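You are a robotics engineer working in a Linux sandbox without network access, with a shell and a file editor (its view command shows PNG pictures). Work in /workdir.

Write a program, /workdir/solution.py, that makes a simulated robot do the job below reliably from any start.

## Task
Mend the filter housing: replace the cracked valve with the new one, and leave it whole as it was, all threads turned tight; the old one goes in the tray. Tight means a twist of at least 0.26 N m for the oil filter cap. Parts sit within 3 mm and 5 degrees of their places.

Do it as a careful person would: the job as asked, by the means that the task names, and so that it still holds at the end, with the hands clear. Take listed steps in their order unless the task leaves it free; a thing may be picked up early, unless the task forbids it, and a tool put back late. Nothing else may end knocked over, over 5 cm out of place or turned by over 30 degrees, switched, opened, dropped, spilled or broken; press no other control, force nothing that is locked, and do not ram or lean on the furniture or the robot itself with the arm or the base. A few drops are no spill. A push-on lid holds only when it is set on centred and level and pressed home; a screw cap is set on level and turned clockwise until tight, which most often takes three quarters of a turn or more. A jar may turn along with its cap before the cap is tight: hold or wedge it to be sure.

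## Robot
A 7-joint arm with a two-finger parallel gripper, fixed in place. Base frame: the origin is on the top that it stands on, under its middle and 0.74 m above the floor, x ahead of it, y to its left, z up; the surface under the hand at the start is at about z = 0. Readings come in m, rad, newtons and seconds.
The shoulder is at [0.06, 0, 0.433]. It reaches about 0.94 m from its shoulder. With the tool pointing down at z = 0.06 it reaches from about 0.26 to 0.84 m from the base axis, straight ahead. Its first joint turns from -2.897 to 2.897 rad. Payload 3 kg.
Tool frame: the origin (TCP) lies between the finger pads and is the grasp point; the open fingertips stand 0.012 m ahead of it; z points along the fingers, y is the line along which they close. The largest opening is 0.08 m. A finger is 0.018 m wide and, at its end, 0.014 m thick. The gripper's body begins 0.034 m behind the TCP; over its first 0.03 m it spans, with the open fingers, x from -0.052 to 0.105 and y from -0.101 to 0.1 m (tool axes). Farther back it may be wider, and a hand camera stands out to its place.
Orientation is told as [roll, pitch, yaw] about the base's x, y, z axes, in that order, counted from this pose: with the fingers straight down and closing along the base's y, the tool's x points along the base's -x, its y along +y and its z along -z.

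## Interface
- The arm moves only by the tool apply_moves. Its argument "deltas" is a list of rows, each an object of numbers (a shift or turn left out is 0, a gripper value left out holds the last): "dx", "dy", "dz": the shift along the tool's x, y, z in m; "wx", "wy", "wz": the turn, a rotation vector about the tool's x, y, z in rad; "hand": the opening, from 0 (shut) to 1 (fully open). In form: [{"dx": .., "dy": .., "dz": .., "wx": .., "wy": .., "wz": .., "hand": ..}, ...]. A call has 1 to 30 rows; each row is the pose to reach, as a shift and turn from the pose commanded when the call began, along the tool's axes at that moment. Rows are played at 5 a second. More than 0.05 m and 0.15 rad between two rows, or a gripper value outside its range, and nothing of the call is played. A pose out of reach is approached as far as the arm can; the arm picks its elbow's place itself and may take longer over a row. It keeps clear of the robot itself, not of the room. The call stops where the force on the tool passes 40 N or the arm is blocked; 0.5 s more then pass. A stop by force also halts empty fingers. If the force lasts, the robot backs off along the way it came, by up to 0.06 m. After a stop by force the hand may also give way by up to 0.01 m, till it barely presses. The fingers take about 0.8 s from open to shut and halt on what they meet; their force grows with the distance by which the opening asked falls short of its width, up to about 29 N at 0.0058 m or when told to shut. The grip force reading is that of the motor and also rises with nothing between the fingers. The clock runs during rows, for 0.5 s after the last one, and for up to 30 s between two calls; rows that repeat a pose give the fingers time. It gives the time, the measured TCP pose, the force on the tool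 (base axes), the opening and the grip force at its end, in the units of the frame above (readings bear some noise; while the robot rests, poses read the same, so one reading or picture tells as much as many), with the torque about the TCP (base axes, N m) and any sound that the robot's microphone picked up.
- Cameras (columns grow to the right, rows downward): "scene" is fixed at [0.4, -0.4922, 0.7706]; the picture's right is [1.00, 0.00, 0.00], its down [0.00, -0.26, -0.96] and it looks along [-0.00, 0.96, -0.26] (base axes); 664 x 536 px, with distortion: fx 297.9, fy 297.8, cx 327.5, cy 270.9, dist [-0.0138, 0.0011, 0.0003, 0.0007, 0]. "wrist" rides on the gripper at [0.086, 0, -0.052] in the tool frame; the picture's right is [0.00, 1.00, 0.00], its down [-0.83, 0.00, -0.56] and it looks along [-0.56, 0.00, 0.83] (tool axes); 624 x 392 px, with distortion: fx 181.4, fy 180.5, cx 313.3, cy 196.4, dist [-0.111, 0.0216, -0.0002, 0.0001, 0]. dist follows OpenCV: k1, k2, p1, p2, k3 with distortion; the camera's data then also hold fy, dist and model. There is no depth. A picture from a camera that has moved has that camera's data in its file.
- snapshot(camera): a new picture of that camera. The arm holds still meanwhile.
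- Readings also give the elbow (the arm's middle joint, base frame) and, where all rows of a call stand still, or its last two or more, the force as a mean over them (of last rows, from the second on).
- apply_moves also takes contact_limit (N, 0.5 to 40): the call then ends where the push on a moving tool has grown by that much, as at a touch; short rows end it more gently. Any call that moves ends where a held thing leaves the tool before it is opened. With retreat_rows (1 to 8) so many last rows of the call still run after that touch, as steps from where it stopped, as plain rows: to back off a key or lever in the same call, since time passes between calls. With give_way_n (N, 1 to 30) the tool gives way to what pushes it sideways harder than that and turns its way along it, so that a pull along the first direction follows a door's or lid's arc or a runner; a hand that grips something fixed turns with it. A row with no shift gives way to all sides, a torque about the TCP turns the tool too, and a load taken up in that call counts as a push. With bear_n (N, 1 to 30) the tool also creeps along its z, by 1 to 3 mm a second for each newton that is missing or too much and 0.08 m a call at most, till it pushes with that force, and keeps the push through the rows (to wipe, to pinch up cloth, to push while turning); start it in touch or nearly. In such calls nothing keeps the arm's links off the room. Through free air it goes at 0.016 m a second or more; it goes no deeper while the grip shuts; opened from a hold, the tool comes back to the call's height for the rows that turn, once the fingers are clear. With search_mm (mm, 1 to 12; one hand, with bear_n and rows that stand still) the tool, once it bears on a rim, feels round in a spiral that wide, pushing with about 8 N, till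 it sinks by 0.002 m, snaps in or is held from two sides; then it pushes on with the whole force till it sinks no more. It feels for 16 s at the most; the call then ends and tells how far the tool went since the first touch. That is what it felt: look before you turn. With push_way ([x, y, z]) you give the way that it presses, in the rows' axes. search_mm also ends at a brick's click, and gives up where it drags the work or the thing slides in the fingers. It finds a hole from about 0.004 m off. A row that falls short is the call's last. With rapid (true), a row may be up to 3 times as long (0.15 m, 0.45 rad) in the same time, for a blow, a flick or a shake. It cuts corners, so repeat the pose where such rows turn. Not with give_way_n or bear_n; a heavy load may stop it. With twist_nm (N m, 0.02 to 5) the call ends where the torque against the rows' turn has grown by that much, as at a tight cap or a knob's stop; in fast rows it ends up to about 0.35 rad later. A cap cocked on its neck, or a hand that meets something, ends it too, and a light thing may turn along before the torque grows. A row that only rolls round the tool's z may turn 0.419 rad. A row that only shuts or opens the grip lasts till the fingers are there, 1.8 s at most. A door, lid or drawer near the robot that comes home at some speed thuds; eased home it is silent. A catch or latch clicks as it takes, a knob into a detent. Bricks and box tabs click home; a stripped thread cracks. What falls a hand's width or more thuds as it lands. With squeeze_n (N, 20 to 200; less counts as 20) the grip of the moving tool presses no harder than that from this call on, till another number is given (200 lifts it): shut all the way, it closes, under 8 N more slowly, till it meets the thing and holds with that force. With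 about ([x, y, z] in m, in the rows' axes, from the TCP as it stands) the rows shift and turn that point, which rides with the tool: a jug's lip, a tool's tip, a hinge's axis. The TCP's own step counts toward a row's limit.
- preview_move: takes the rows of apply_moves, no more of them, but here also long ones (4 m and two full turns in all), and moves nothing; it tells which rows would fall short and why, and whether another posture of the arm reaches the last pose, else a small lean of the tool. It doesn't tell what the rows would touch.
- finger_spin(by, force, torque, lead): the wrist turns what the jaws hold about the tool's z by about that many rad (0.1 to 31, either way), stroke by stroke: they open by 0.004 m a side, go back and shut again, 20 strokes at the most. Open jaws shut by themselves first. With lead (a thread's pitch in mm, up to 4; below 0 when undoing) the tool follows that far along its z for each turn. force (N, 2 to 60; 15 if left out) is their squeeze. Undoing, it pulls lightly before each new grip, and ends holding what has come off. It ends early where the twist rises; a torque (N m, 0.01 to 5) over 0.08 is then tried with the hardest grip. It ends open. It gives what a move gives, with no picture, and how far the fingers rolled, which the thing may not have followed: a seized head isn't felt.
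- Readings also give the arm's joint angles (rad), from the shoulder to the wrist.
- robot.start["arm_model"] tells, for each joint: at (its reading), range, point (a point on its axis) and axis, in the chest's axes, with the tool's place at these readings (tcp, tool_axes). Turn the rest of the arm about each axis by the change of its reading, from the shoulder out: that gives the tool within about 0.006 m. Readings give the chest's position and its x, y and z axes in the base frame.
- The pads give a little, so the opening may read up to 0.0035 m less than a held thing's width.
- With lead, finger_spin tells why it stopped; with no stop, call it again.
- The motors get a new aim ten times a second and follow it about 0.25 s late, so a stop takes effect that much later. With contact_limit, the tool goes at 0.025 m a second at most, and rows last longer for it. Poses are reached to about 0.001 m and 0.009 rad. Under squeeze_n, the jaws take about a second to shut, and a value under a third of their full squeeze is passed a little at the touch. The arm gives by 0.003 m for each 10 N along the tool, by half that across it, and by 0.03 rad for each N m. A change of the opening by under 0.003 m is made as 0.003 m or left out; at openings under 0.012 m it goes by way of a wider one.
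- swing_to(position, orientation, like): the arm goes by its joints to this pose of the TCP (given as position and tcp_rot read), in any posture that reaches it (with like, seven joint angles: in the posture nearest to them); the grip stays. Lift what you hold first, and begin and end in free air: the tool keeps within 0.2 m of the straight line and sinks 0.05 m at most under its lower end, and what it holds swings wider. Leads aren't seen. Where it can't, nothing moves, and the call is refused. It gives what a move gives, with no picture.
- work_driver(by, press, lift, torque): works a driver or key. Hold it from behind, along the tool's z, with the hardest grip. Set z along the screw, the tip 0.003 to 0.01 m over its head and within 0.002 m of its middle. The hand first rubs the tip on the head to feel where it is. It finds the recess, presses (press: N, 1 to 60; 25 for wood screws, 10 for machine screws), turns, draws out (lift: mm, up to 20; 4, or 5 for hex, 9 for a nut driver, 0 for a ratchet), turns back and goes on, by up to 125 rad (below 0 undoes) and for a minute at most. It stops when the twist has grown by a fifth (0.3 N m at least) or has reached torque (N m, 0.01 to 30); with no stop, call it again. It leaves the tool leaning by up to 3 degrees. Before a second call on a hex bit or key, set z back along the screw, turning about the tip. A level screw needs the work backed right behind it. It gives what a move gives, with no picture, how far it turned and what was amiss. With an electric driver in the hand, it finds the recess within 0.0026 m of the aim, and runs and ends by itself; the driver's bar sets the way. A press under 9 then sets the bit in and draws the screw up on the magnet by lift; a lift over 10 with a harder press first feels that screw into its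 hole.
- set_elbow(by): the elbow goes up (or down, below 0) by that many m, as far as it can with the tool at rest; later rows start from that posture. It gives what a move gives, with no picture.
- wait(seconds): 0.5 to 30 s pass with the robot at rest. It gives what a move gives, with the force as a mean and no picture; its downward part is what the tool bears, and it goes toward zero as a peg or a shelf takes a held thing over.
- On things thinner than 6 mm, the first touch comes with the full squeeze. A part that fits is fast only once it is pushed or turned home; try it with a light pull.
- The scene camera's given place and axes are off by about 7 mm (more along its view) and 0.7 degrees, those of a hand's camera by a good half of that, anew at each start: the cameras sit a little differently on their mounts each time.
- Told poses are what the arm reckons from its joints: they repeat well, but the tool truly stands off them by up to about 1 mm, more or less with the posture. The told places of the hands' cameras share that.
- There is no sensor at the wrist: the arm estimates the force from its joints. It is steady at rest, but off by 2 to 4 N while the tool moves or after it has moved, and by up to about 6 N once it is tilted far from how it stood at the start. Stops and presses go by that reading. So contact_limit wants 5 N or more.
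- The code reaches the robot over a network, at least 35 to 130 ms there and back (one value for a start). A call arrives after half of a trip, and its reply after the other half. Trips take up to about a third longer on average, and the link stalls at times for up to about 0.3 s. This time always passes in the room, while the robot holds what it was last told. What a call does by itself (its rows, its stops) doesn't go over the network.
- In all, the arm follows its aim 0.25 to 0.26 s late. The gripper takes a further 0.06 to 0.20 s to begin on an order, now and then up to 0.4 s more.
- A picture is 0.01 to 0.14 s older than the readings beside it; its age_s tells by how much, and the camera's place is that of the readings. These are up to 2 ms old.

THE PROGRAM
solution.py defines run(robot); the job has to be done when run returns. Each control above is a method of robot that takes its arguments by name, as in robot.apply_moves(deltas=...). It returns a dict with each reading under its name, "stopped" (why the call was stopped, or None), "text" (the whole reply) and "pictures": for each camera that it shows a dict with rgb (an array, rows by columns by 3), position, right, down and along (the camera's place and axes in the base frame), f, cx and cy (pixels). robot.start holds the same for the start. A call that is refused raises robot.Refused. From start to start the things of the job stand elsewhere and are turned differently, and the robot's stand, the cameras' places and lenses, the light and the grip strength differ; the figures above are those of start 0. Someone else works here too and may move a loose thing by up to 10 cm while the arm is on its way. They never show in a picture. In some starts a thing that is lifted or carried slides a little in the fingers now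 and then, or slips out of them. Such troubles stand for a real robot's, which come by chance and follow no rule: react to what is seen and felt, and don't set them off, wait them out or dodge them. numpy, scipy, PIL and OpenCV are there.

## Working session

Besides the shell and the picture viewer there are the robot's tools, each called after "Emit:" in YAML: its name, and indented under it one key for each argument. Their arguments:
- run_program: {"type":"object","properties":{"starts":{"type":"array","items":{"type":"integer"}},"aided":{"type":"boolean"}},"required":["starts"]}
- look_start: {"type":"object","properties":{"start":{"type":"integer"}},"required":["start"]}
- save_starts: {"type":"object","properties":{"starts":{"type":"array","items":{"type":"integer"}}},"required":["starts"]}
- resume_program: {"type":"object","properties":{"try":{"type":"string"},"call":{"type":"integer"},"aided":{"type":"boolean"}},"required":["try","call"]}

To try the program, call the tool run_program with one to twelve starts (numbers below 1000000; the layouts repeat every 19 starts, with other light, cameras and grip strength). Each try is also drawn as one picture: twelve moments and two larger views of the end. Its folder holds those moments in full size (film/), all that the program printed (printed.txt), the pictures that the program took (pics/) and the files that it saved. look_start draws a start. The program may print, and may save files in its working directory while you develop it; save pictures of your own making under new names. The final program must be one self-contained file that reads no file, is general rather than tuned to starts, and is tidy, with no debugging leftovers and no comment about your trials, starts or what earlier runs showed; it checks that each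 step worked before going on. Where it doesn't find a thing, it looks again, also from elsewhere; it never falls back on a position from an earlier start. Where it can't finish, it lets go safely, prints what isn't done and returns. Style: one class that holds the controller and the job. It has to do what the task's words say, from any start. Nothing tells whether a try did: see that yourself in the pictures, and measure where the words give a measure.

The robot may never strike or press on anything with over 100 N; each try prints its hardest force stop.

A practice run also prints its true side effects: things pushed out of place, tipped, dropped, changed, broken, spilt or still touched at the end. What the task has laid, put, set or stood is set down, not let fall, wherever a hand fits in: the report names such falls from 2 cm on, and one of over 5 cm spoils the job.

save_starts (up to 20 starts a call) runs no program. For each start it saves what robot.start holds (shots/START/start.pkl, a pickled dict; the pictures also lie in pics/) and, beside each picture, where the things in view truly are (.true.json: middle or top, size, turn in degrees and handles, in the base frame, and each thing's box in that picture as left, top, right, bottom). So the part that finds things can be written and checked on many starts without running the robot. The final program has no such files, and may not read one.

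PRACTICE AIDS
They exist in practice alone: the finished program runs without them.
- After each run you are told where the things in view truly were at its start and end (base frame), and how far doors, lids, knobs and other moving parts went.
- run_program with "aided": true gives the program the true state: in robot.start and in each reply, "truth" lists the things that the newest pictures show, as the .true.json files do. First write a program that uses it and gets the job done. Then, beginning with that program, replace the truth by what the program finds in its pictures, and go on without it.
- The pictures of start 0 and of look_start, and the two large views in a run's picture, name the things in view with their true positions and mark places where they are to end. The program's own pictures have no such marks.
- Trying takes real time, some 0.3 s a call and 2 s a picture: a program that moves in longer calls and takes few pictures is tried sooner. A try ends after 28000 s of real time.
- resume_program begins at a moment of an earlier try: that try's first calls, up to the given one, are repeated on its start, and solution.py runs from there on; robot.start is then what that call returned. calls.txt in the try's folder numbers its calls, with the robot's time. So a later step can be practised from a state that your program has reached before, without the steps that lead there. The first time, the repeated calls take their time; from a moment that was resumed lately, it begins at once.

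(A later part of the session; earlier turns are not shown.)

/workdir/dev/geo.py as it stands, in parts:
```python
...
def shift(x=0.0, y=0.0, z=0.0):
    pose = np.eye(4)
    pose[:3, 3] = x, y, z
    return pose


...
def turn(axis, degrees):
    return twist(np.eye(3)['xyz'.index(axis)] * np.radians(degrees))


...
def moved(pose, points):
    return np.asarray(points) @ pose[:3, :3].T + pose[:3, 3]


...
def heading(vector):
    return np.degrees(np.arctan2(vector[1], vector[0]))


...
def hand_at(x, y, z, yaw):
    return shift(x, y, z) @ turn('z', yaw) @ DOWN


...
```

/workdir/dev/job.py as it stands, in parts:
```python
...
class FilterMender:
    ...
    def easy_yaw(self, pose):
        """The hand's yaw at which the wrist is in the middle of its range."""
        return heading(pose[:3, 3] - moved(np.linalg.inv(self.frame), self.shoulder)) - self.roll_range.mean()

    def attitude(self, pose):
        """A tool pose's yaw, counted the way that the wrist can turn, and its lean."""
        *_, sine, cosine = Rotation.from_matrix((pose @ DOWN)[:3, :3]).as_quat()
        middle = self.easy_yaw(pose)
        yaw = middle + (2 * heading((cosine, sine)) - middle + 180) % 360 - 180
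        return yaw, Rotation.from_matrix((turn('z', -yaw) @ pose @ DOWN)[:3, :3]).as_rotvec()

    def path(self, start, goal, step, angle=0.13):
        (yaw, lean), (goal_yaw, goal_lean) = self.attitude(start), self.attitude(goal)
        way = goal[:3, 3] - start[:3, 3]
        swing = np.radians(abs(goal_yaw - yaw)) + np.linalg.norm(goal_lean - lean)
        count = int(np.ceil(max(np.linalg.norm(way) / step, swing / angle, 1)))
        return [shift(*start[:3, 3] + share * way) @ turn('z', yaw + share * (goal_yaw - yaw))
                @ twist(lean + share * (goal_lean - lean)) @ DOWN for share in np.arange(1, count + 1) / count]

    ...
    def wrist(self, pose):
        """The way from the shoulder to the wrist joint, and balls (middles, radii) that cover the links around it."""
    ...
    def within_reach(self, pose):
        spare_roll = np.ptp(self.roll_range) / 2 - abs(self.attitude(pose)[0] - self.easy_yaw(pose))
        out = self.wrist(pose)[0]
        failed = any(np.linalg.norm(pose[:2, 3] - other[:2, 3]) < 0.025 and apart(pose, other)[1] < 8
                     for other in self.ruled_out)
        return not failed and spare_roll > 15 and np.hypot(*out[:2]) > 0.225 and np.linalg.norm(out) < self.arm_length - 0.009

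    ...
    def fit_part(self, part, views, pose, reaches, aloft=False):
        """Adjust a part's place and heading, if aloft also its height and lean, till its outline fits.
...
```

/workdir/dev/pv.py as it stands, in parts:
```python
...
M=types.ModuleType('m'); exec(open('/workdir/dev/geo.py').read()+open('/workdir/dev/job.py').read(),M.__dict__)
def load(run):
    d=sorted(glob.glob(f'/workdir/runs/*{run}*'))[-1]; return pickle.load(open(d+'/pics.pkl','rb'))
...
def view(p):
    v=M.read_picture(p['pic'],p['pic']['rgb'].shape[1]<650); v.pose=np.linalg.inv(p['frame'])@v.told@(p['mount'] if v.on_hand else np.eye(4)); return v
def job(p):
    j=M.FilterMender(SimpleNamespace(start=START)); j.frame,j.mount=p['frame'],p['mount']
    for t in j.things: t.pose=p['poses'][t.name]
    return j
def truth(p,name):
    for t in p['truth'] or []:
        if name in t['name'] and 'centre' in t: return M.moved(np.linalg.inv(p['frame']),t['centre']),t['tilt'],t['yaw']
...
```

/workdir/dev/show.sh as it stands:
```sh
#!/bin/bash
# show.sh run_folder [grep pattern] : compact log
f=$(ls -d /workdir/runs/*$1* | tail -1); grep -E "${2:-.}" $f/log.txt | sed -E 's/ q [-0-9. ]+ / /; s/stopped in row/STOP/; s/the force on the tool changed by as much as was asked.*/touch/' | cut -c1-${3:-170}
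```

View /workdir/runs/037_start2/film.png

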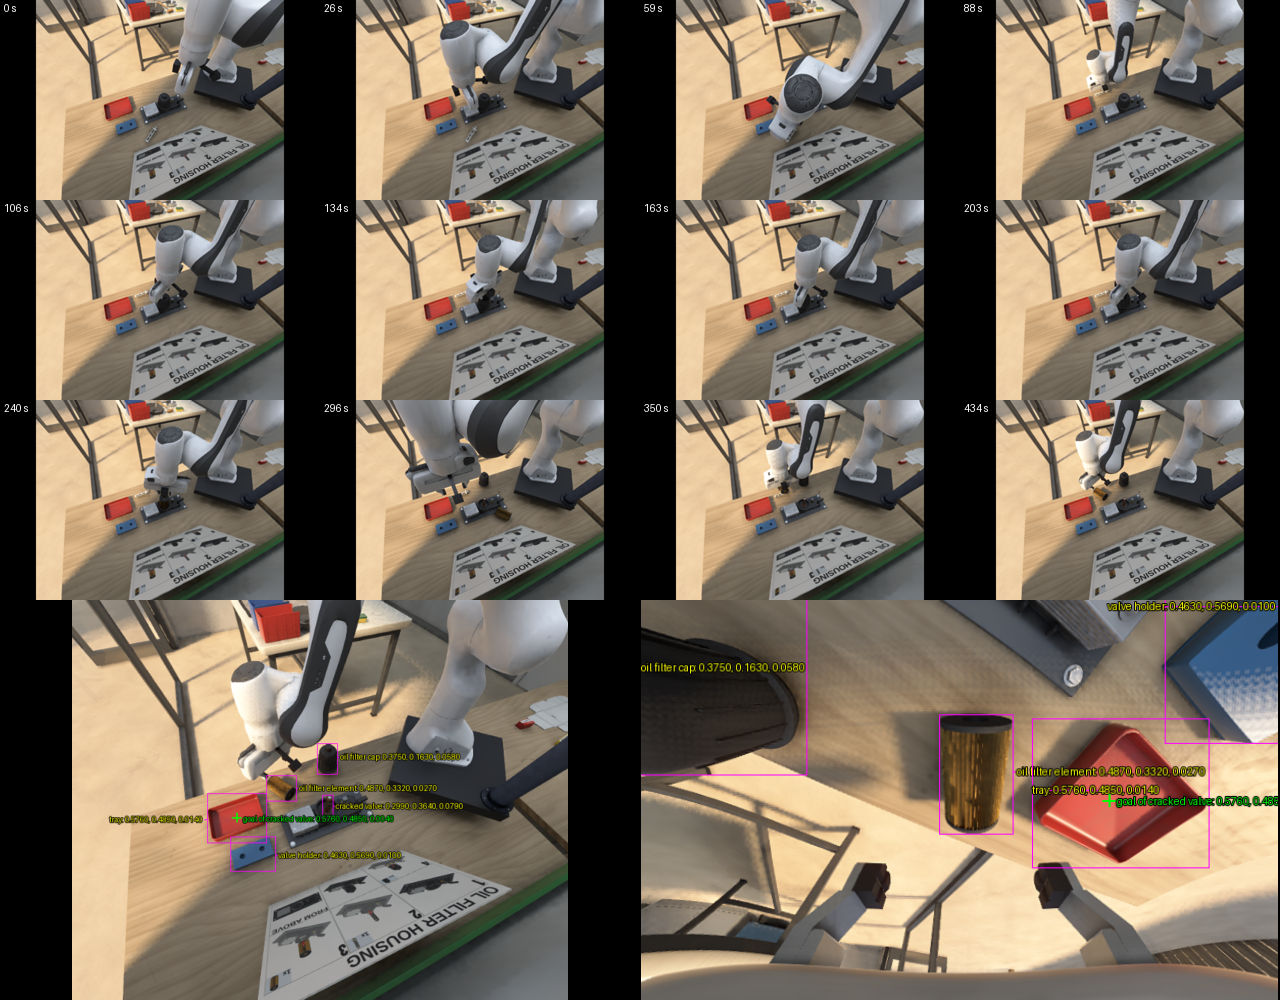

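```bash
cd /workdir && dev/show.sh 037_start2 '.' 190 | sed -n '/DROPPED\|slipped/,$p' | grep -v snapshot | cut -c1-175 | head -90
```

```text
   TROUBLE the element slipped out of the fingers
130 set_fingers<let_go<recover t272 p -46.4 42.0 232.3 F -1 -0 -0 Tz-0.04 gap65.9 
131 move<rise<recover t273 p -46.2 41.4 300.7 F -2 -1 -1 Tz-0.11 gap65.9 
132 move<travel<picture_from t274 p -45.6 41.7 329.9 F -1 -2 -1 Tz0.05 gap65.9 
133 swing<dropping<travel t276 p 49.0 48.6 329.7 F -2 -0 -1 Tz-0.04 gap65.9 
134 swing<dropping<travel t277 p 140.3 40.1 329.6 F -2 -1 -1 Tz-0.05 gap65.9 
136 swing<dropping<travel t282 p 140.0 19.9 329.9 F -1 -0 1 Tz-0.04 gap65.9 
137 move<travel<picture_from t283 p 140.2 19.9 319.4 F 0 -1 0 Tz0.20 gap65.9 
   fit cap -92 -197 58 h0 t0 share 0.87
   FOUND cap -91.6 -196.6 58.0 err -2.0 -1.6 -0.0 tilt 0/0
   fit new valve 100 -162 13 h-2 t95 share 0.93
   FOUND new valve 99.8 -161.9 13.1 err -0.1 -1.0 0.1 tilt 95/94
   fit element -93 96 27 h130 t90 share 0.96
   fit element -93 96 27 h-50 t90 share 0.96
   FOUND element -92.5 95.6 30.2 err -1.2 0.7 0.2 tilt 94/94
   RECOVERED new valve 100 -161 13 t94; il filter cap -90 -195 58 t0; ilter element -91 95 30 t94; cracked valve -1 1 79 t2;
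   TROUBLE there is no room to grip the element
141 swing<dropping<travel t300 p 23.5 80.6 319.6 F 0 -0 1 Tz-0.15 gap65.9 
142 swing<dropping<travel t303 p -98.4 102.7 319.6 F 0 -1 0 Tz-0.10 gap65.9 
143 set_fingers<travel<picture_from t304 p -98.3 102.7 319.5 F -0 -2 0 Tz-0.10 gap80.0 
144 move<travel<picture_from t309 p -98.8 102.9 205.1 F 0 -0 -0 Tz-0.01 gap80.0 
145 move<travel<picture_from t313 p -99.4 102.9 115.4 F 0 -2 0 Tz-0.12 gap80.0 
   fit element -90 95 30 h-49 t86 share 0.83
   FOUND element -90.5 95.2 30.2 err 0.8 0.3 0.2 tilt 86/94
147 move<take<lay_handy t317 p -96.4 101.7 55.4 F -1 -1 0 Tz0.08 gap80.0 
148 feel<take<lay_handy t319 p -97.0 102.1 34.5 F 1 -0 -0 Tz-0.10 gap80.0 
149 feel<take<lay_handy t321 p -96.6 102.4 30.3 F 0 -1 0 Tz-0.02 gap80.0 
150 set_fingers<shut_on<take t322 p -96.6 102.4 30.3 F 0 -1 1 Tz-0.04 gap51.9 
151 set_fingers<shut_on<take t323 p -96.6 102.4 30.3 F 0 -1 1 Tz0.00 gap51.9 
152 move<rise<lay_handy t324 p -97.2 102.7 60.8 F 0 -1 -1 Tz-0.07 gap51.9 
153 move<travel<set_down t328 p -96.9 103.0 180.5 F -1 -0 0 Tz-0.01 gap51.9 
154 swing<dropping<travel t330 p -9.7 -12.7 180.7 F -0 -1 -2 Tz-0.10 gap51.9 
155 swing<dropping<travel t332 p 30.8 -159.9 180.2 F -1 -1 -1 Tz-0.13 gap51.9 
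156 move<travel<set_down t337 p 31.3 -160.3 67.7 F -0 -3 -2 Tz0.06 gap51.9 
157 move<travel<set_down t339 p 32.0 -160.5 58.3 F -1 -2 -0 Tz0.00 gap51.9 STOP 5: touch
   TROUBLE the arm was stopped: STOP 5: touch
158 move<rise<recover t340 p 32.5 -160.4 98.6 F -0 -1 -1 Tz-0.07 gap51.9 
159 swing<dropping<travel t342 p 32.7 -135.2 98.1 F -0 -0 -1 Tz0.01 gap51.9 
160 move<travel<set_down t345 p 32.6 -134.9 56.6 F -0 0 -1 Tz-0.04 gap51.9 STOP 12: touch
   TROUBLE the arm was stopped: STOP 12: touch
161 move<rise<recover t347 p 32.9 -135.3 97.2 F -1 -0 -0 Tz-0.12 gap51.9 
162 swing<dropping<travel t350 p 79.8 -150.8 96.9 F -2 -0 -1 Tz-0.10 gap51.9 
163 move<travel<set_down t352 p 79.4 -150.5 58.3 F -0 -2 0 Tz-0.21 gap52.1 STOP 10: the force on the tool passed its limit at 40 N (the read
   TROUBLE the arm was stopped: STOP 10: the force on the tool passed its limit at 40 N (the readings are from after the stop); the commanded pose is now the measured one
164 move<rise<recover t353 p 80.1 -150.7 98.1 F -1 -1 -1 Tz-0.06 gap52.1 
165 swing<dropping<travel t356 p 72.0 -135.3 98.0 F -0 -1 -2 Tz-0.09 gap51.9 
166 move<travel<set_down t359 p 72.7 -135.6 48.3 F 0 -0 2 Tz0.04 gap51.9 
   HOLD element err -0.0 0.3 -0.7 tilt 90.1/92
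168 feel<set_down<lay_down t361 p 72.5 -134.9 48.0 F -0 0 1 Tz0.04 gap51.9 STOP 3: touch
169 set_fingers<let_go<set_down t362 p 72.2 -135.8 48.0 F -0 0 1 Tz0.06 gap65.9 
170 move<rise<set_down t363 p 71.3 -136.5 88.2 F -2 -1 -1 Tz-0.09 gap65.9 heard: thud
171 move<travel<picture_from t366 p 72.3 -136.4 330.1 F 1 -2 -2 Tz-0.05 gap65.9 
172 swing<dropping<travel t369 p 140.0 39.7 330.4 F -0 -0 -2 Tz-0.01 gap65.9 
174 swing<dropping<travel t374 p 139.8 19.4 330.5 F -0 -0 -1 Tz-0.20 gap65.9 
175 move<travel<picture_from t376 p 140.1 20.6 319.7 F 0 -1 -1 Tz-0.03 gap65.9 
   fit cap -92 -197 58 h0 t0 share 0.87
   FOUND cap -91.7 -196.5 58.0 err -2.1 -1.5 -0.0 tilt 0/0
   fit element 85 -142 27 h-15 t90 share 0.89
   NOT FOUND element 86 -141 27
   fit element 85 -142 27 h166 t90 share 0.89
   fit element 85 -142 27 h-14 t90 share 0.89
   FOUND element 85.2 -141.7 27.0 err -0.5 -0.5 -0.0 tilt 90/90
   NOT FOUND new valve 167 -422 -726
   NOT FOUND new valve 167 -422 -726
   RECOVERED new valve 167 -422 -726 t95; il filter cap -90 -195 58 t0; ilter element 86 -141 27 t90; cracked valve -1 1 79 t2;
   TROUBLE there is no room to grip the element
179 swing<dropping<travel t395 p 98.6 -145.4 319.4 F 0 -1 -1 Tz-0.10 gap65.9 
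180 set_fingers<travel<picture_from t396 p 98.7 -145.4 319.3 F 0 -1 -1 Tz-0.11 gap79.8 
181 move<travel<picture_from t401 p 98.8 -145.5 206.5 F -0 -1 0 Tz0.10 gap79.8 
182 move<travel<picture_from t406 p 99.1 -146.0 113.5 F -0 -1 0 Tz-0.04 gap79.8 
   fit element 86 -141 27 h-14 t90 share 0.84
   FOUND element 85.6 -141.3 27.0 err -0.1 -0.1 -0.0 tilt 90/90
184 move<take<lay_handy t409 p 99.3 -144.5 52.6 F -0 -2 -1 Tz0.02 gap79.8 
185 feel<take<lay_handy t412 p 98.6 -144.9 31.6 F -0 -3 1 Tz-0.02 gap79.8 
186 feel<take<lay_handy t413 p 98.5 -144.9 27.8 F 0 -3 1 Tz0.01 gap79.8 
187 set_fingers<shut_on<take t415 p 98.6 -144.9 27.6 F -0 -3 1 Tz-0.01 gap52.3 
188 set_fingers<shut_on<take t416 p 98.6 -144.9 27.6 F -0 -3 1 Tz0.00 gap52.3 
189 move<rise<lay_handy t417 p 97.9 -144.7 58.2 F -0 -2 -1 Tz0.16 gap52.3 
190 move<travel<set_down t419 p 97.9 -144.7 69.9 F -0 -1 -0 Tz-0.04 gap52.3 
191 swing<dropping<travel t421 p 102.6 -159.0 70.0 F -2 0 0 Tz-0.11 gap52.3 
192 swing<dropping<travel t422 p 106.6 -171.8 69.8 F -0 -1 -1 Tz-0.09 gap52.3 
193 move<travel<set_down t424 p 106.9 -172.4 47.5 F -0 -1 -0 Tz-0.02 gap52.3 
   HOLD element err 0.2 0.5 -0.6 tilt 89.7/90
195 feel<set_down<lay_down t426 p 107.4 -171.7 34.7 F -0 -1 -0 Tz-0.05 gap52.3 
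196 feel<set_down<lay_down t429 p 107.1 -171.7 27.7 F -0 -1 1 Tz0.13 gap52.3 STOP 10: touch
197 set_fingers<let_go<set_down t430 p 107.1 -171.7 27.7 F -0 -1 0 Tz0.13 gap66.4 
198 move<rise<set_down t431 p 107.0 -171.6 67.9 F -1 -1 -2 Tz-0.20 gap66.4 
   TROUBLE there is no room to grip the element
   TROUBLE there is no room to grip the element
199 set_fingers<let_go<withdraw t432 p 106.9 -171.5 67.8 F -0 -1 -2 Tz-0.19 gap80.0 
```

```bash
cd /workdir && python3 dev/pv.py 037_start11 && dev/show.sh 037_start11 'snapshot|fit |FOUND' 120 | sed -n '/slipped/,$p' | head -5; dev/show.sh 037_start11 '.' 120 | sed -n '/slipped/,/RECOVERED/p' | grep -E 'snapshot|fit|FOUND'
```

```text
[(2, 'find_housing'), (7, 'find_housing'), (10, 'calibrate'), (12, 'calibrate'), (14, 'calibrate'), (16, 'calibrate'), (21, 'picture_from'), (32, '_hold'), (101, '_hold'), (127, 'dropping'), (128, 'dropping'), (134, 'picture_from'), (138, 'picture_from'), (142, 'picture_from'), (151, '_rec'), (152, '_rec'), (163, 'picture_from'), (164, '_rec'), (165, '_rec'), (175, 'picture_from'), (176, '_rec'), (177, '_rec'), (187, 'picture_from'), (188, '_rec'), (189, '_rec')]
134 snapshot picture<picture_from<survey
   fit cap -149 138 58 h0 t0 share 0.82
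   FOUND cap -149.0 138.5 58.0 err 0.9 -0.9 0.0 tilt 0/0
   fit new valve 101 -163 13 h2 t95 share 0.87
   NOT FOUND new valve 101 -164 14
   fit new valve -129 -6 19 h-89 t95 share 0.48
   NOT FOUND new valve 101 -164 14
   NOT FOUND element -12 12 166
138 snapshot picture<picture_from<survey
142 snapshot picture<picture_from<survey
   NOT FOUND element -12 12 166
151 snapshot picture<_rec<attempt
152 snapshot picture<_rec<attempt
```

```bash
cd /workdir && python3 dev/pv.py 037_start11 134 138 142 152
```

```text
(no output)
```

View /workdir/tmp/s.png

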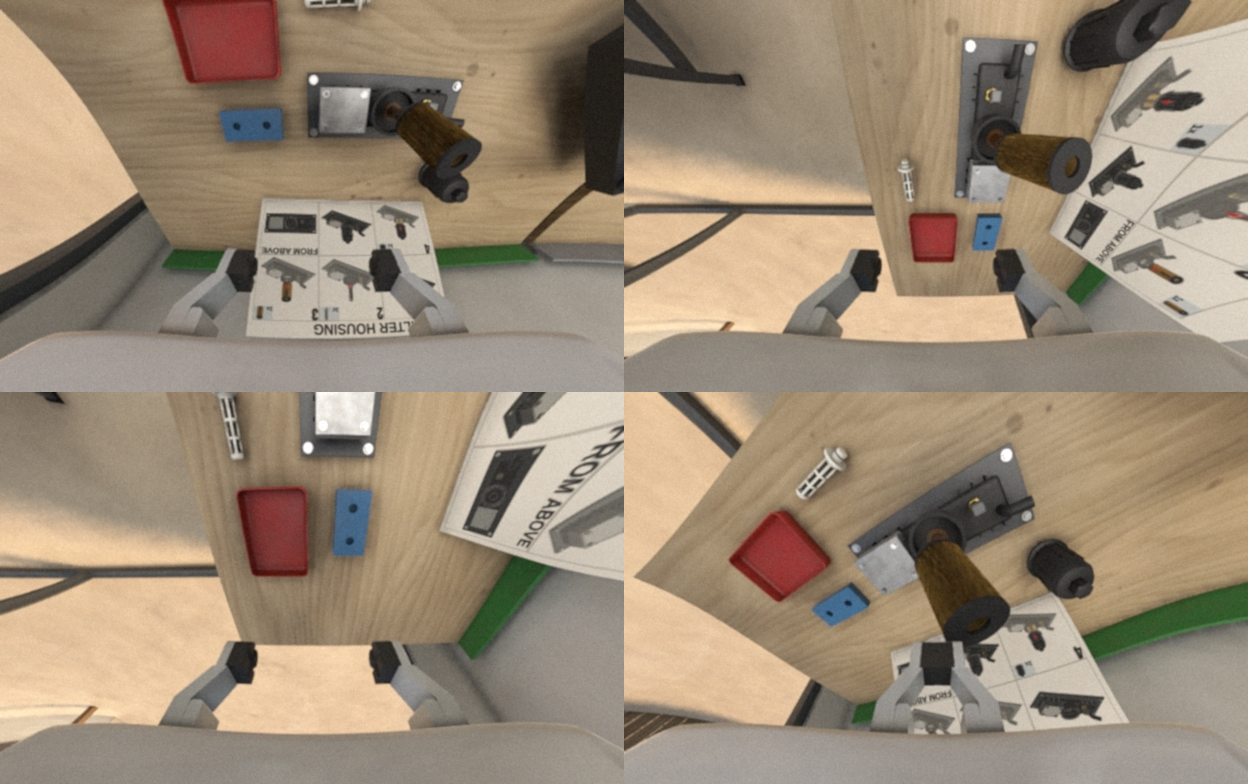

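```bash
cd /workdir && cat > dev/t22.py <<'E'
import sys,time; sys.path.insert(0,'dev')
from pv import *
from itertools import product
for a in sys.argv[1:]:
    run,name,*ns=a.split(':'); ns=[int(n) for n in ns]
    P=[p for p in load(run) if p['n'] in ns]; views=[view(p) for p in P]; j=job(P[-1]); part=getattr(j,name); part.pose=None
    print(a,truth(P[0],{'old':'cracked'}.get(name,name)))
    t=time.time()
    for lean, way in [(0, 0), *product([20], range(0, 360, 60))]:
        hung = M.shift(z=0.125) @ M.turn('z', way) @ M.turn('y', lean) @ M.turn('z', part.yaw - way)
        s,pose=j.fit_part(part, views, hung, (14, 10, 6, 4, 3, 2), aloft=True)
        print('  ',lean,way,'%.2f'%s,M.moved(pose,[0,0,part.length/2])*1000,'%.0f'%np.degrees(np.arccos(pose[2,2])))
    print(time.time()-t)
E
python3 dev/pv.py 037_start0; python3 dev/pv.py 037_start4;  dev/show.sh 037_start4 '.' 120 | sed -n '/slipped/,/RECOVERED/p' | grep -E 'snapshot|fit|FOUND|RECOV'; OMP_NUM_THREADS=1 python3 dev/t22.py 037_start11:element:134:138:142
```

```text
[(2, 'find_housing'), (5, 'find_housing'), (8, 'calibrate'), (10, 'calibrate'), (12, 'calibrate'), (14, 'calibrate'), (88, '_hold'), (114, 'dropping'), (115, 'dropping'), (121, 'picture_from'), (125, 'picture_from'), (129, 'picture_from'), (138, '_rec'), (139, '_rec'), (153, '_hold'), (175, 'dropping'), (176, 'dropping'), (184, 'picture_from'), (188, 'picture_from'), (192, 'picture_from'), (193, '_rec'), (194, '_rec'), (196, 'picture_from'), (199, 'picture_from'), (203, 'picture_from'), (207, 'picture_from'), (214, 'picture_from'), (227, 'picture_from'), (228, '_rec'), (229, '_rec'), (232, 'picture_from'), (235, 'picture_from'), (239, 'picture_from'), (243, 'picture_from'), (250, 'picture_from'), (262, 'picture_from'), (263, '_rec'), (264, '_rec'),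 (267, 'picture_from'), (270, 'picture_from'), (274, 'picture_from'), (278, 'picture_from'), (285, 'picture_from'), (294, '_hold'), (304, 'picture_from'), (308, 'picture_from'), (312, 'picture_from'), (316, 'picture_from'), (322, 'picture_from'), (332, '_hold'), (333, 'picture_from'), (336, '_hold'), (343, 'picture_from')]
[(2, 'find_housing'), (5, 'find_housing'), (8, 'calibrate'), (10, 'calibrate'), (12, 'calibrate'), (14, 'calibrate'), (20, 'picture_from'), (32, '_hold'), (99, '_hold'), (124, 'dropping'), (125, 'dropping'), (131, 'picture_from'), (134, 'picture_from'), (138, 'picture_from'), (142, 'picture_from'), (143, '_rec'), (144, '_rec'), (151, 'picture_from'), (157, 'picture_from'), (160, 'picture_from'), (164, 'picture_from'), (168, 'picture_from'), (174, 'picture_from'), (187, '_hold'), (208, 'dropping'), (209, 'dropping'), (216, 'picture_from'), (219, 'picture_from'), (223, 'picture_from'), (227, 'picture_from'), (237, '_rec'), (238, '_rec'), (256, '_hold'), (257, 'picture_from'), (260, '_hold'), (265, 'remove_valve')]
131 snapshot picture<picture_from<survey
134 snapshot picture<picture_from<survey
   fit cap 9 140 58 h0 t0 share 0.92
   FOUND cap 9.4 140.4 58.0 err -0.6 -0.4 0.0 tilt 0/0
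   fit new valve 79 -164 13 h-27 t95 share 0.94
   NOT FOUND new valve 78 -165 14
   fit new valve 79 -164 13 h-27 t95 share 0.84
   fit new valve 77 -166 13 h155 t95 share 0.56
   FOUND new valve 78.6 -163.9 13.1 err 0.7 0.7 -0.9 tilt 95/95
   NOT FOUND element -30 19 156
138 snapshot picture<picture_from<survey
142 snapshot picture<picture_from<survey
   fit element -30 19 157 h147 t43 share 1.00
   FOUND element -30.0 19.4 156.9 err -0.4 0.2 0.9 tilt 43/43
143 snapshot picture<_rec<attempt
144 snapshot picture<_rec<attempt
   RECOVERED new valve 78 -165 14 t95; il filter cap 10 141 58 t0; ilter element -30 19 156 t43; cracked valve -1 0 79 t
216 snapshot picture<picture_from<survey
219 snapshot picture<picture_from<survey
   fit cap 9 140 58 h0 t0 share 0.92
   FOUND cap 9.5 140.4 58.0 err -0.5 -0.4 0.0 tilt 0/0
   fit element -131 110 46 h0 t0 share 1.00
   FOUND element -130.5 109.9 46.0 err -1.9 0.2 0.0 tilt 0/0
   fit new valve 79 -164 13 h-27 t95 share 0.83
   FOUND new valve 78.6 -164.3 13.1 err 0.7 0.4 -0.9 tilt 95/95
   fit old valve 320 -168 15 h-3 t98 share 0.49
   NOT FOUND old valve 1 0 89
223 snapshot picture<picture_from<survey
227 snapshot picture<picture_from<survey
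   NOT FOUND old valve 1 0 89
237 snapshot picture<_rec<attempt
238 snapshot picture<_rec<attempt
   RECOVERED new valve 78 -165 14 t95; il filter cap 10 141 58 t0; ilter element -129 110 46 t0; cracked valve 1 0 87 t1
037_start11:element:134:138:142 (array([-0.01,  0.01,  0.17]), 20, 46.0)
   0 0 1.00 [-11.83  12.3  167.4 ] 21
   20 0 0.35 [  8.3    2.55 177.07] 32
   20 60 1.00 [-11.79  12.33 167.36] 21
   20 120 1.00 [-11.71  12.47 167.18] 21
   20 180 1.00 [-11.5   12.74 167.17] 21
   20 240 0.21 [-17.98 -12.38 182.54] 44
   20 300 0.23 [ 17.39  -2.85 183.43] 31
6.415470838546753
```

```bash
cd /workdir && dev/show.sh 037_start0 '.' 150 | sed -n '/^203 /,/^228 /p' | grep -v ' fit ' ; dev/show.sh 037_start0 '.' 150 | sed -n '/^250 /,/^258 /p' | grep -v ' fit '; python3 dev/pv.py 037_start0 203 214 250 285
```

```text
203 snapshot picture<picture_from<survey
204 swing<dropping<travel t432 p 94.7 -80.0 300.1 F -2 -1 1 Tz0.19 gap30.4 
205 swing<dropping<travel t434 p 183.1 -60.5 299.9 F -2 -1 2 Tz0.13 gap30.4 
206 swing<dropping<travel t435 p 259.9 -40.2 299.8 F -1 0 0 Tz0.25 gap30.4 
207 snapshot picture<picture_from<survey
   FOUND old valve -63.1 53.7 16.9 err 7.7 1.9 -11.1 tilt 99/114
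   TROUBLE there is no room to grip the old valve
   TROUBLE there is no room to grip the old valve
   TROUBLE there is no room to grip the old valve
208 swing<dropping<travel t443 p 161.4 49.4 300.4 F -0 -1 -0 Tz0.13 gap30.4 
209 swing<dropping<travel t444 p 46.7 103.6 299.7 F 1 -3 0 Tz0.00 gap30.4 
210 swing<dropping<travel t446 p -71.8 119.6 299.6 F 2 -1 2 Tz0.20 gap30.4 
211 set_fingers<travel<picture_from t448 p -71.6 119.4 299.4 F 2 -1 2 Tz0.20 gap79.8 
212 move<travel<picture_from t453 p -70.9 118.7 187.6 F -0 -1 2 Tz0.23 gap79.8 
213 move<travel<picture_from t455 p -70.4 118.7 162.9 F -0 1 2 Tz0.12 gap79.8 
214 snapshot picture<picture_from<take
   FOUND element -71.6 119.7 46.0 err -0.0 0.7 -0.0 tilt 0/0
215 move<take<make_room t458 p -71.8 119.1 103.6 F 1 -2 2 Tz0.13 gap79.8 
216 feel<take<make_room t461 p -71.7 119.6 81.9 F -1 -0 4 Tz0.14 gap79.8 
217 feel<take<make_room t463 p -71.6 119.5 78.0 F -0 -0 4 Tz0.22 gap79.8 
218 set_fingers<shut_on<take t464 p -71.7 119.4 77.9 F -0 -0 4 Tz0.22 gap53.6 
219 set_fingers<shut_on<take t465 p -71.7 119.4 77.9 F -0 -0 4 Tz0.22 gap53.6 
220 move<travel<set_down t467 p -72.1 119.6 133.9 F -0 1 0 Tz0.02 gap53.6 
221 move<travel<set_down t469 p -72.2 119.4 169.9 F 0 0 -1 Tz0.10 gap32.7 STOP 3: the held thing left the tool; the commanded pose is now t
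   TROUBLE the element slipped out of the fingers
222 set_fingers<let_go<recover t470 p -72.3 119.4 169.9 F 0 -0 -1 Tz0.10 gap33.1 
223 move<rise<recover t472 p -72.6 119.0 300.3 F 0 1 1 Tz0.11 gap33.1 
224 move<travel<picture_from t473 p -72.6 118.9 330.0 F -1 -0 -1 Tz-0.01 gap33.1 
225 swing<dropping<travel t475 p 33.9 98.1 329.8 F -3 -1 1 Tz0.19 gap33.1 
226 swing<dropping<travel t477 p 139.7 40.0 329.6 F -1 0 0 Tz0.06 gap33.1 
227 snapshot picture<picture_from<survey
   NOT FOUND cap -188 175 58
   FOUND cap -186.4 174.6 58.0 err 1.8 -0.3 -0.0 tilt 0/0
   FOUND new valve 211.7 147.6 20.9 err 1.2 -0.4 7.9 tilt 87/94
   FOUND element -67.6 109.8 46.0 err 0.5 0.0 -0.0 tilt 0/0
228 snapshot picture<_rec<attempt
250 snapshot picture<picture_from<take
   FOUND element -67.6 110.3 46.0 err 0.5 0.5 -0.0 tilt 0/0
251 move<take<make_room t536 p -67.5 109.8 103.0 F 1 2 4 Tz0.15 gap80.2 
252 feel<take<make_room t538 p -67.7 110.7 82.1 F -1 1 2 Tz0.16 gap80.2 
253 feel<take<make_room t540 p -68.1 110.9 77.7 F -1 0 2 Tz0.02 gap80.2 
254 set_fingers<shut_on<take t542 p -68.1 110.9 77.7 F -1 0 2 Tz0.01 gap53.2 
255 set_fingers<shut_on<take t542 p -68.1 110.9 77.7 F -1 0 2 Tz0.02 gap53.2 
256 move<travel<set_down t544 p -68.7 110.8 121.8 F -0 -1 0 Tz0.07 gap22.0 STOP 4: the held thing left the tool; the commanded pose is now t
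   TROUBLE the element slipped out of the fingers
257 set_fingers<let_go<recover t546 p -68.5 110.8 121.9 F -1 -1 -0 Tz0.05 gap30.4 
258 move<rise<recover t548 p -68.5 111.2 300.3 F 0 0 -0 Tz0.10 gap30.4 
```

View /workdir/tmp/s.png

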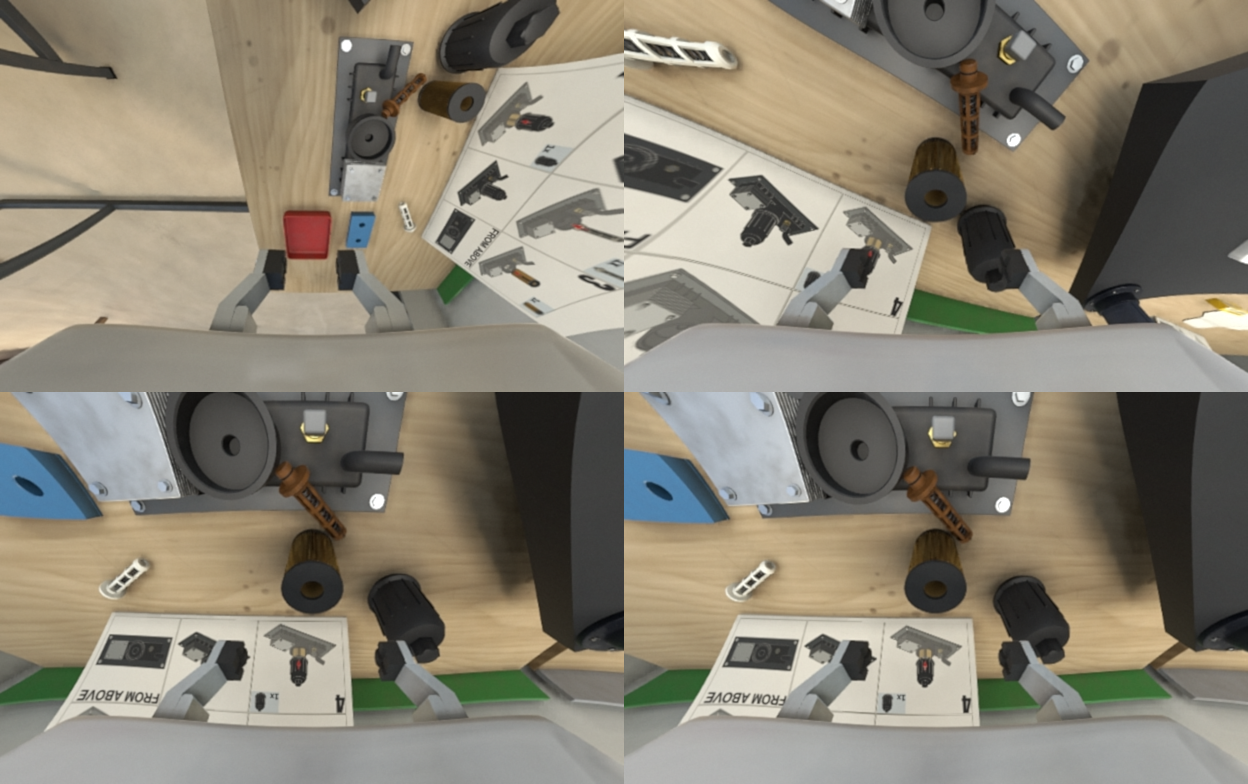

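```bash
cd /workdir && cat > dev/t23.py <<'E'
import sys; sys.path.insert(0,'dev')
from pv import *
for run in ['037_start0','037_start11','037_start4','037_start2','037_start10']:
    p=load(run)[-1]; j=job(p)
    print(run,'shoulder',M.moved(np.linalg.inv(j.frame),j.shoulder),'leaflet',j.leaflet.pose[:2,3],M.heading(j.leaflet.pose[:3,0]),j.arm_length,j.roll_range)
    for g in j.LOOKOUTS:
        for s in g:
            h=M.hand_at(*s); out=j.wrist(h)[0]
            print('  ',s,j.within_reach(h),'roll %.0f'%(j.attitude(h)[0]-j.easy_yaw(h)),'%.3f %.3f'%(np.hypot(*out[:2]),np.linalg.norm(out)))
E
OMP_NUM_THREADS=1 python3 dev/t23.py | head -16; cat dev/mc.py
```

```text
037_start0 shoulder [-0.38 -0.14  0.43] leaflet [0.09 0.23] 0.0 0.7194393535054788 [-209.  119.]
   (0.14, 0.02, 0.32, -90) False roll -152 0.453 0.464
   (0.14, 0.04, 0.33, 90) True roll 26 0.459 0.472
   (0.0, -0.1, 0.3, 0) True roll -51 0.292 0.302
   (0.26, -0.04, 0.3, 0) True roll -54 0.557 0.563
   (-0.05, -0.12, 0.3, 90) True roll 42 0.240 0.252
   (0.2, 0.12, 0.33, 0) True roll -69 0.545 0.555
037_start11 shoulder [-0.48 -0.19  0.43] leaflet [0.06 0.23] -1.9999999999999918 0.7194393535054788 [-209.  119.]
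   (0.14, 0.02, 0.32, -90) False roll -154 0.564 0.572
   (0.14, 0.04, 0.33, 90) True roll 25 0.570 0.580
   (0.0, -0.1, 0.3, 0) True roll -55 0.398 0.405
   (0.26, -0.04, 0.3, 0) True roll -56 0.665 0.669
   (-0.05, -0.12, 0.3, 90) True roll 36 0.345 0.354
   (0.2, 0.12, 0.33, 0) True roll -69 0.656 0.665
037_start4 shoulder [-0.48 -0.09  0.43] leaflet [-0.04  0.19] 13.999999999999998 0.7194393535054788 [-209.  119.]
   (0.14, 0.02, 0.32, -90) True roll -145 0.539 0.547
# offline Monte Carlo of the planning chain
import sys,time; sys.path.insert(0,'dev')
from t18 import *
from multiprocessing import Pool
def go(a):
    st,seed=a; r=np.random.default_rng(seed); j,p=first(st); t0=time.process_time()
    if seed:
        j.leaflet.pose=j.leaflet.pose@M.shift(*r.uniform(-.004,.004,2))@M.turn('z',r.uniform(-1.5,1.5))
        j.tray.pose=j.tray.pose@M.shift(*r.uniform(-.003,.003,2))@M.turn('z',r.uniform(-1.5,1.5))
        j.new.pose=M.shift(*r.uniform(-.0015,.0015,2))@j.new.pose
    out=[]; f=lambda P,z=0:'(%d,%d)'%tuple((M.moved(P,[0,0,z])[:2]*1000).round())
    def take(part,plan):
        g,o,w=plan(part); out.append(('T' if w>.01 else 'F' if o<.017 else 'P')+'%d'%(1000*j.room_at(part.pose@g,o,j.obstacles(part)))); j.held,j.grasp,j.held_gap=part,g,w
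    def set_down(pose,o):
        v=j.held.solids is M.VALVE
        out.append(j.held.name[:3]+f(pose,.05)+('h%d'%round(M.heading(pose[:3,2])) if v else '')+'r%d'%(1000*j.room_at(M.shift(z=.005*v)@pose@j.grasp,o,j.obstacles(j.held)))); j.held.pose=pose; j.held=None
    j.take,j.set_down,j.rise=take,set_down,lambda *a:0
    try:
        j.held_gap=.03; j.lay_out_valve()
        j.held,j.grasp=j.cap,M.grasp_at(j.HEX_GRIP,60); j.park()
        j.held,j.grasp=j.element,j.top_grasp(j.element)[0]; j.park()
        j.seat_pose(j.old,j.VALVE_GRASP); j.old.pose=j.lying_pose(j.old,j.VALVE_GRASP,j.tray_spots())
        j.lay_handy(j.new); take(j.new,j.slanting_grasp); j.new.pose=j.seat_pose(j.new,j.grasp); j.held=None
        for q in (j.element,j.cap): take(q,j.top_grasp); q.pose=j.seat_pose(q,j.grasp); j.held=None
    except M.Trouble as e: out.append('FAIL '+str(e))
    return st,seed,' '.join(out),round(time.process_time()-t0)
if __name__=='__main__':
    n=int(sys.argv[1]); sts=[int(a) for a in sys.argv[2:]] or range(19)
    R=Pool(os.cpu_count()).map(go,[(st,s) for st in sts for s in range(n)],1)
    for st in sts:
        rows=[r for r in R if r[0]==st]; print(st,rows[0][2],'cpu',max(r[3] for r in rows))
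        for r in rows[1:]:
            if 'FAIL' in r[2] or ' P' in ' '+r[2]: print('    ',r[1],r[2])
```

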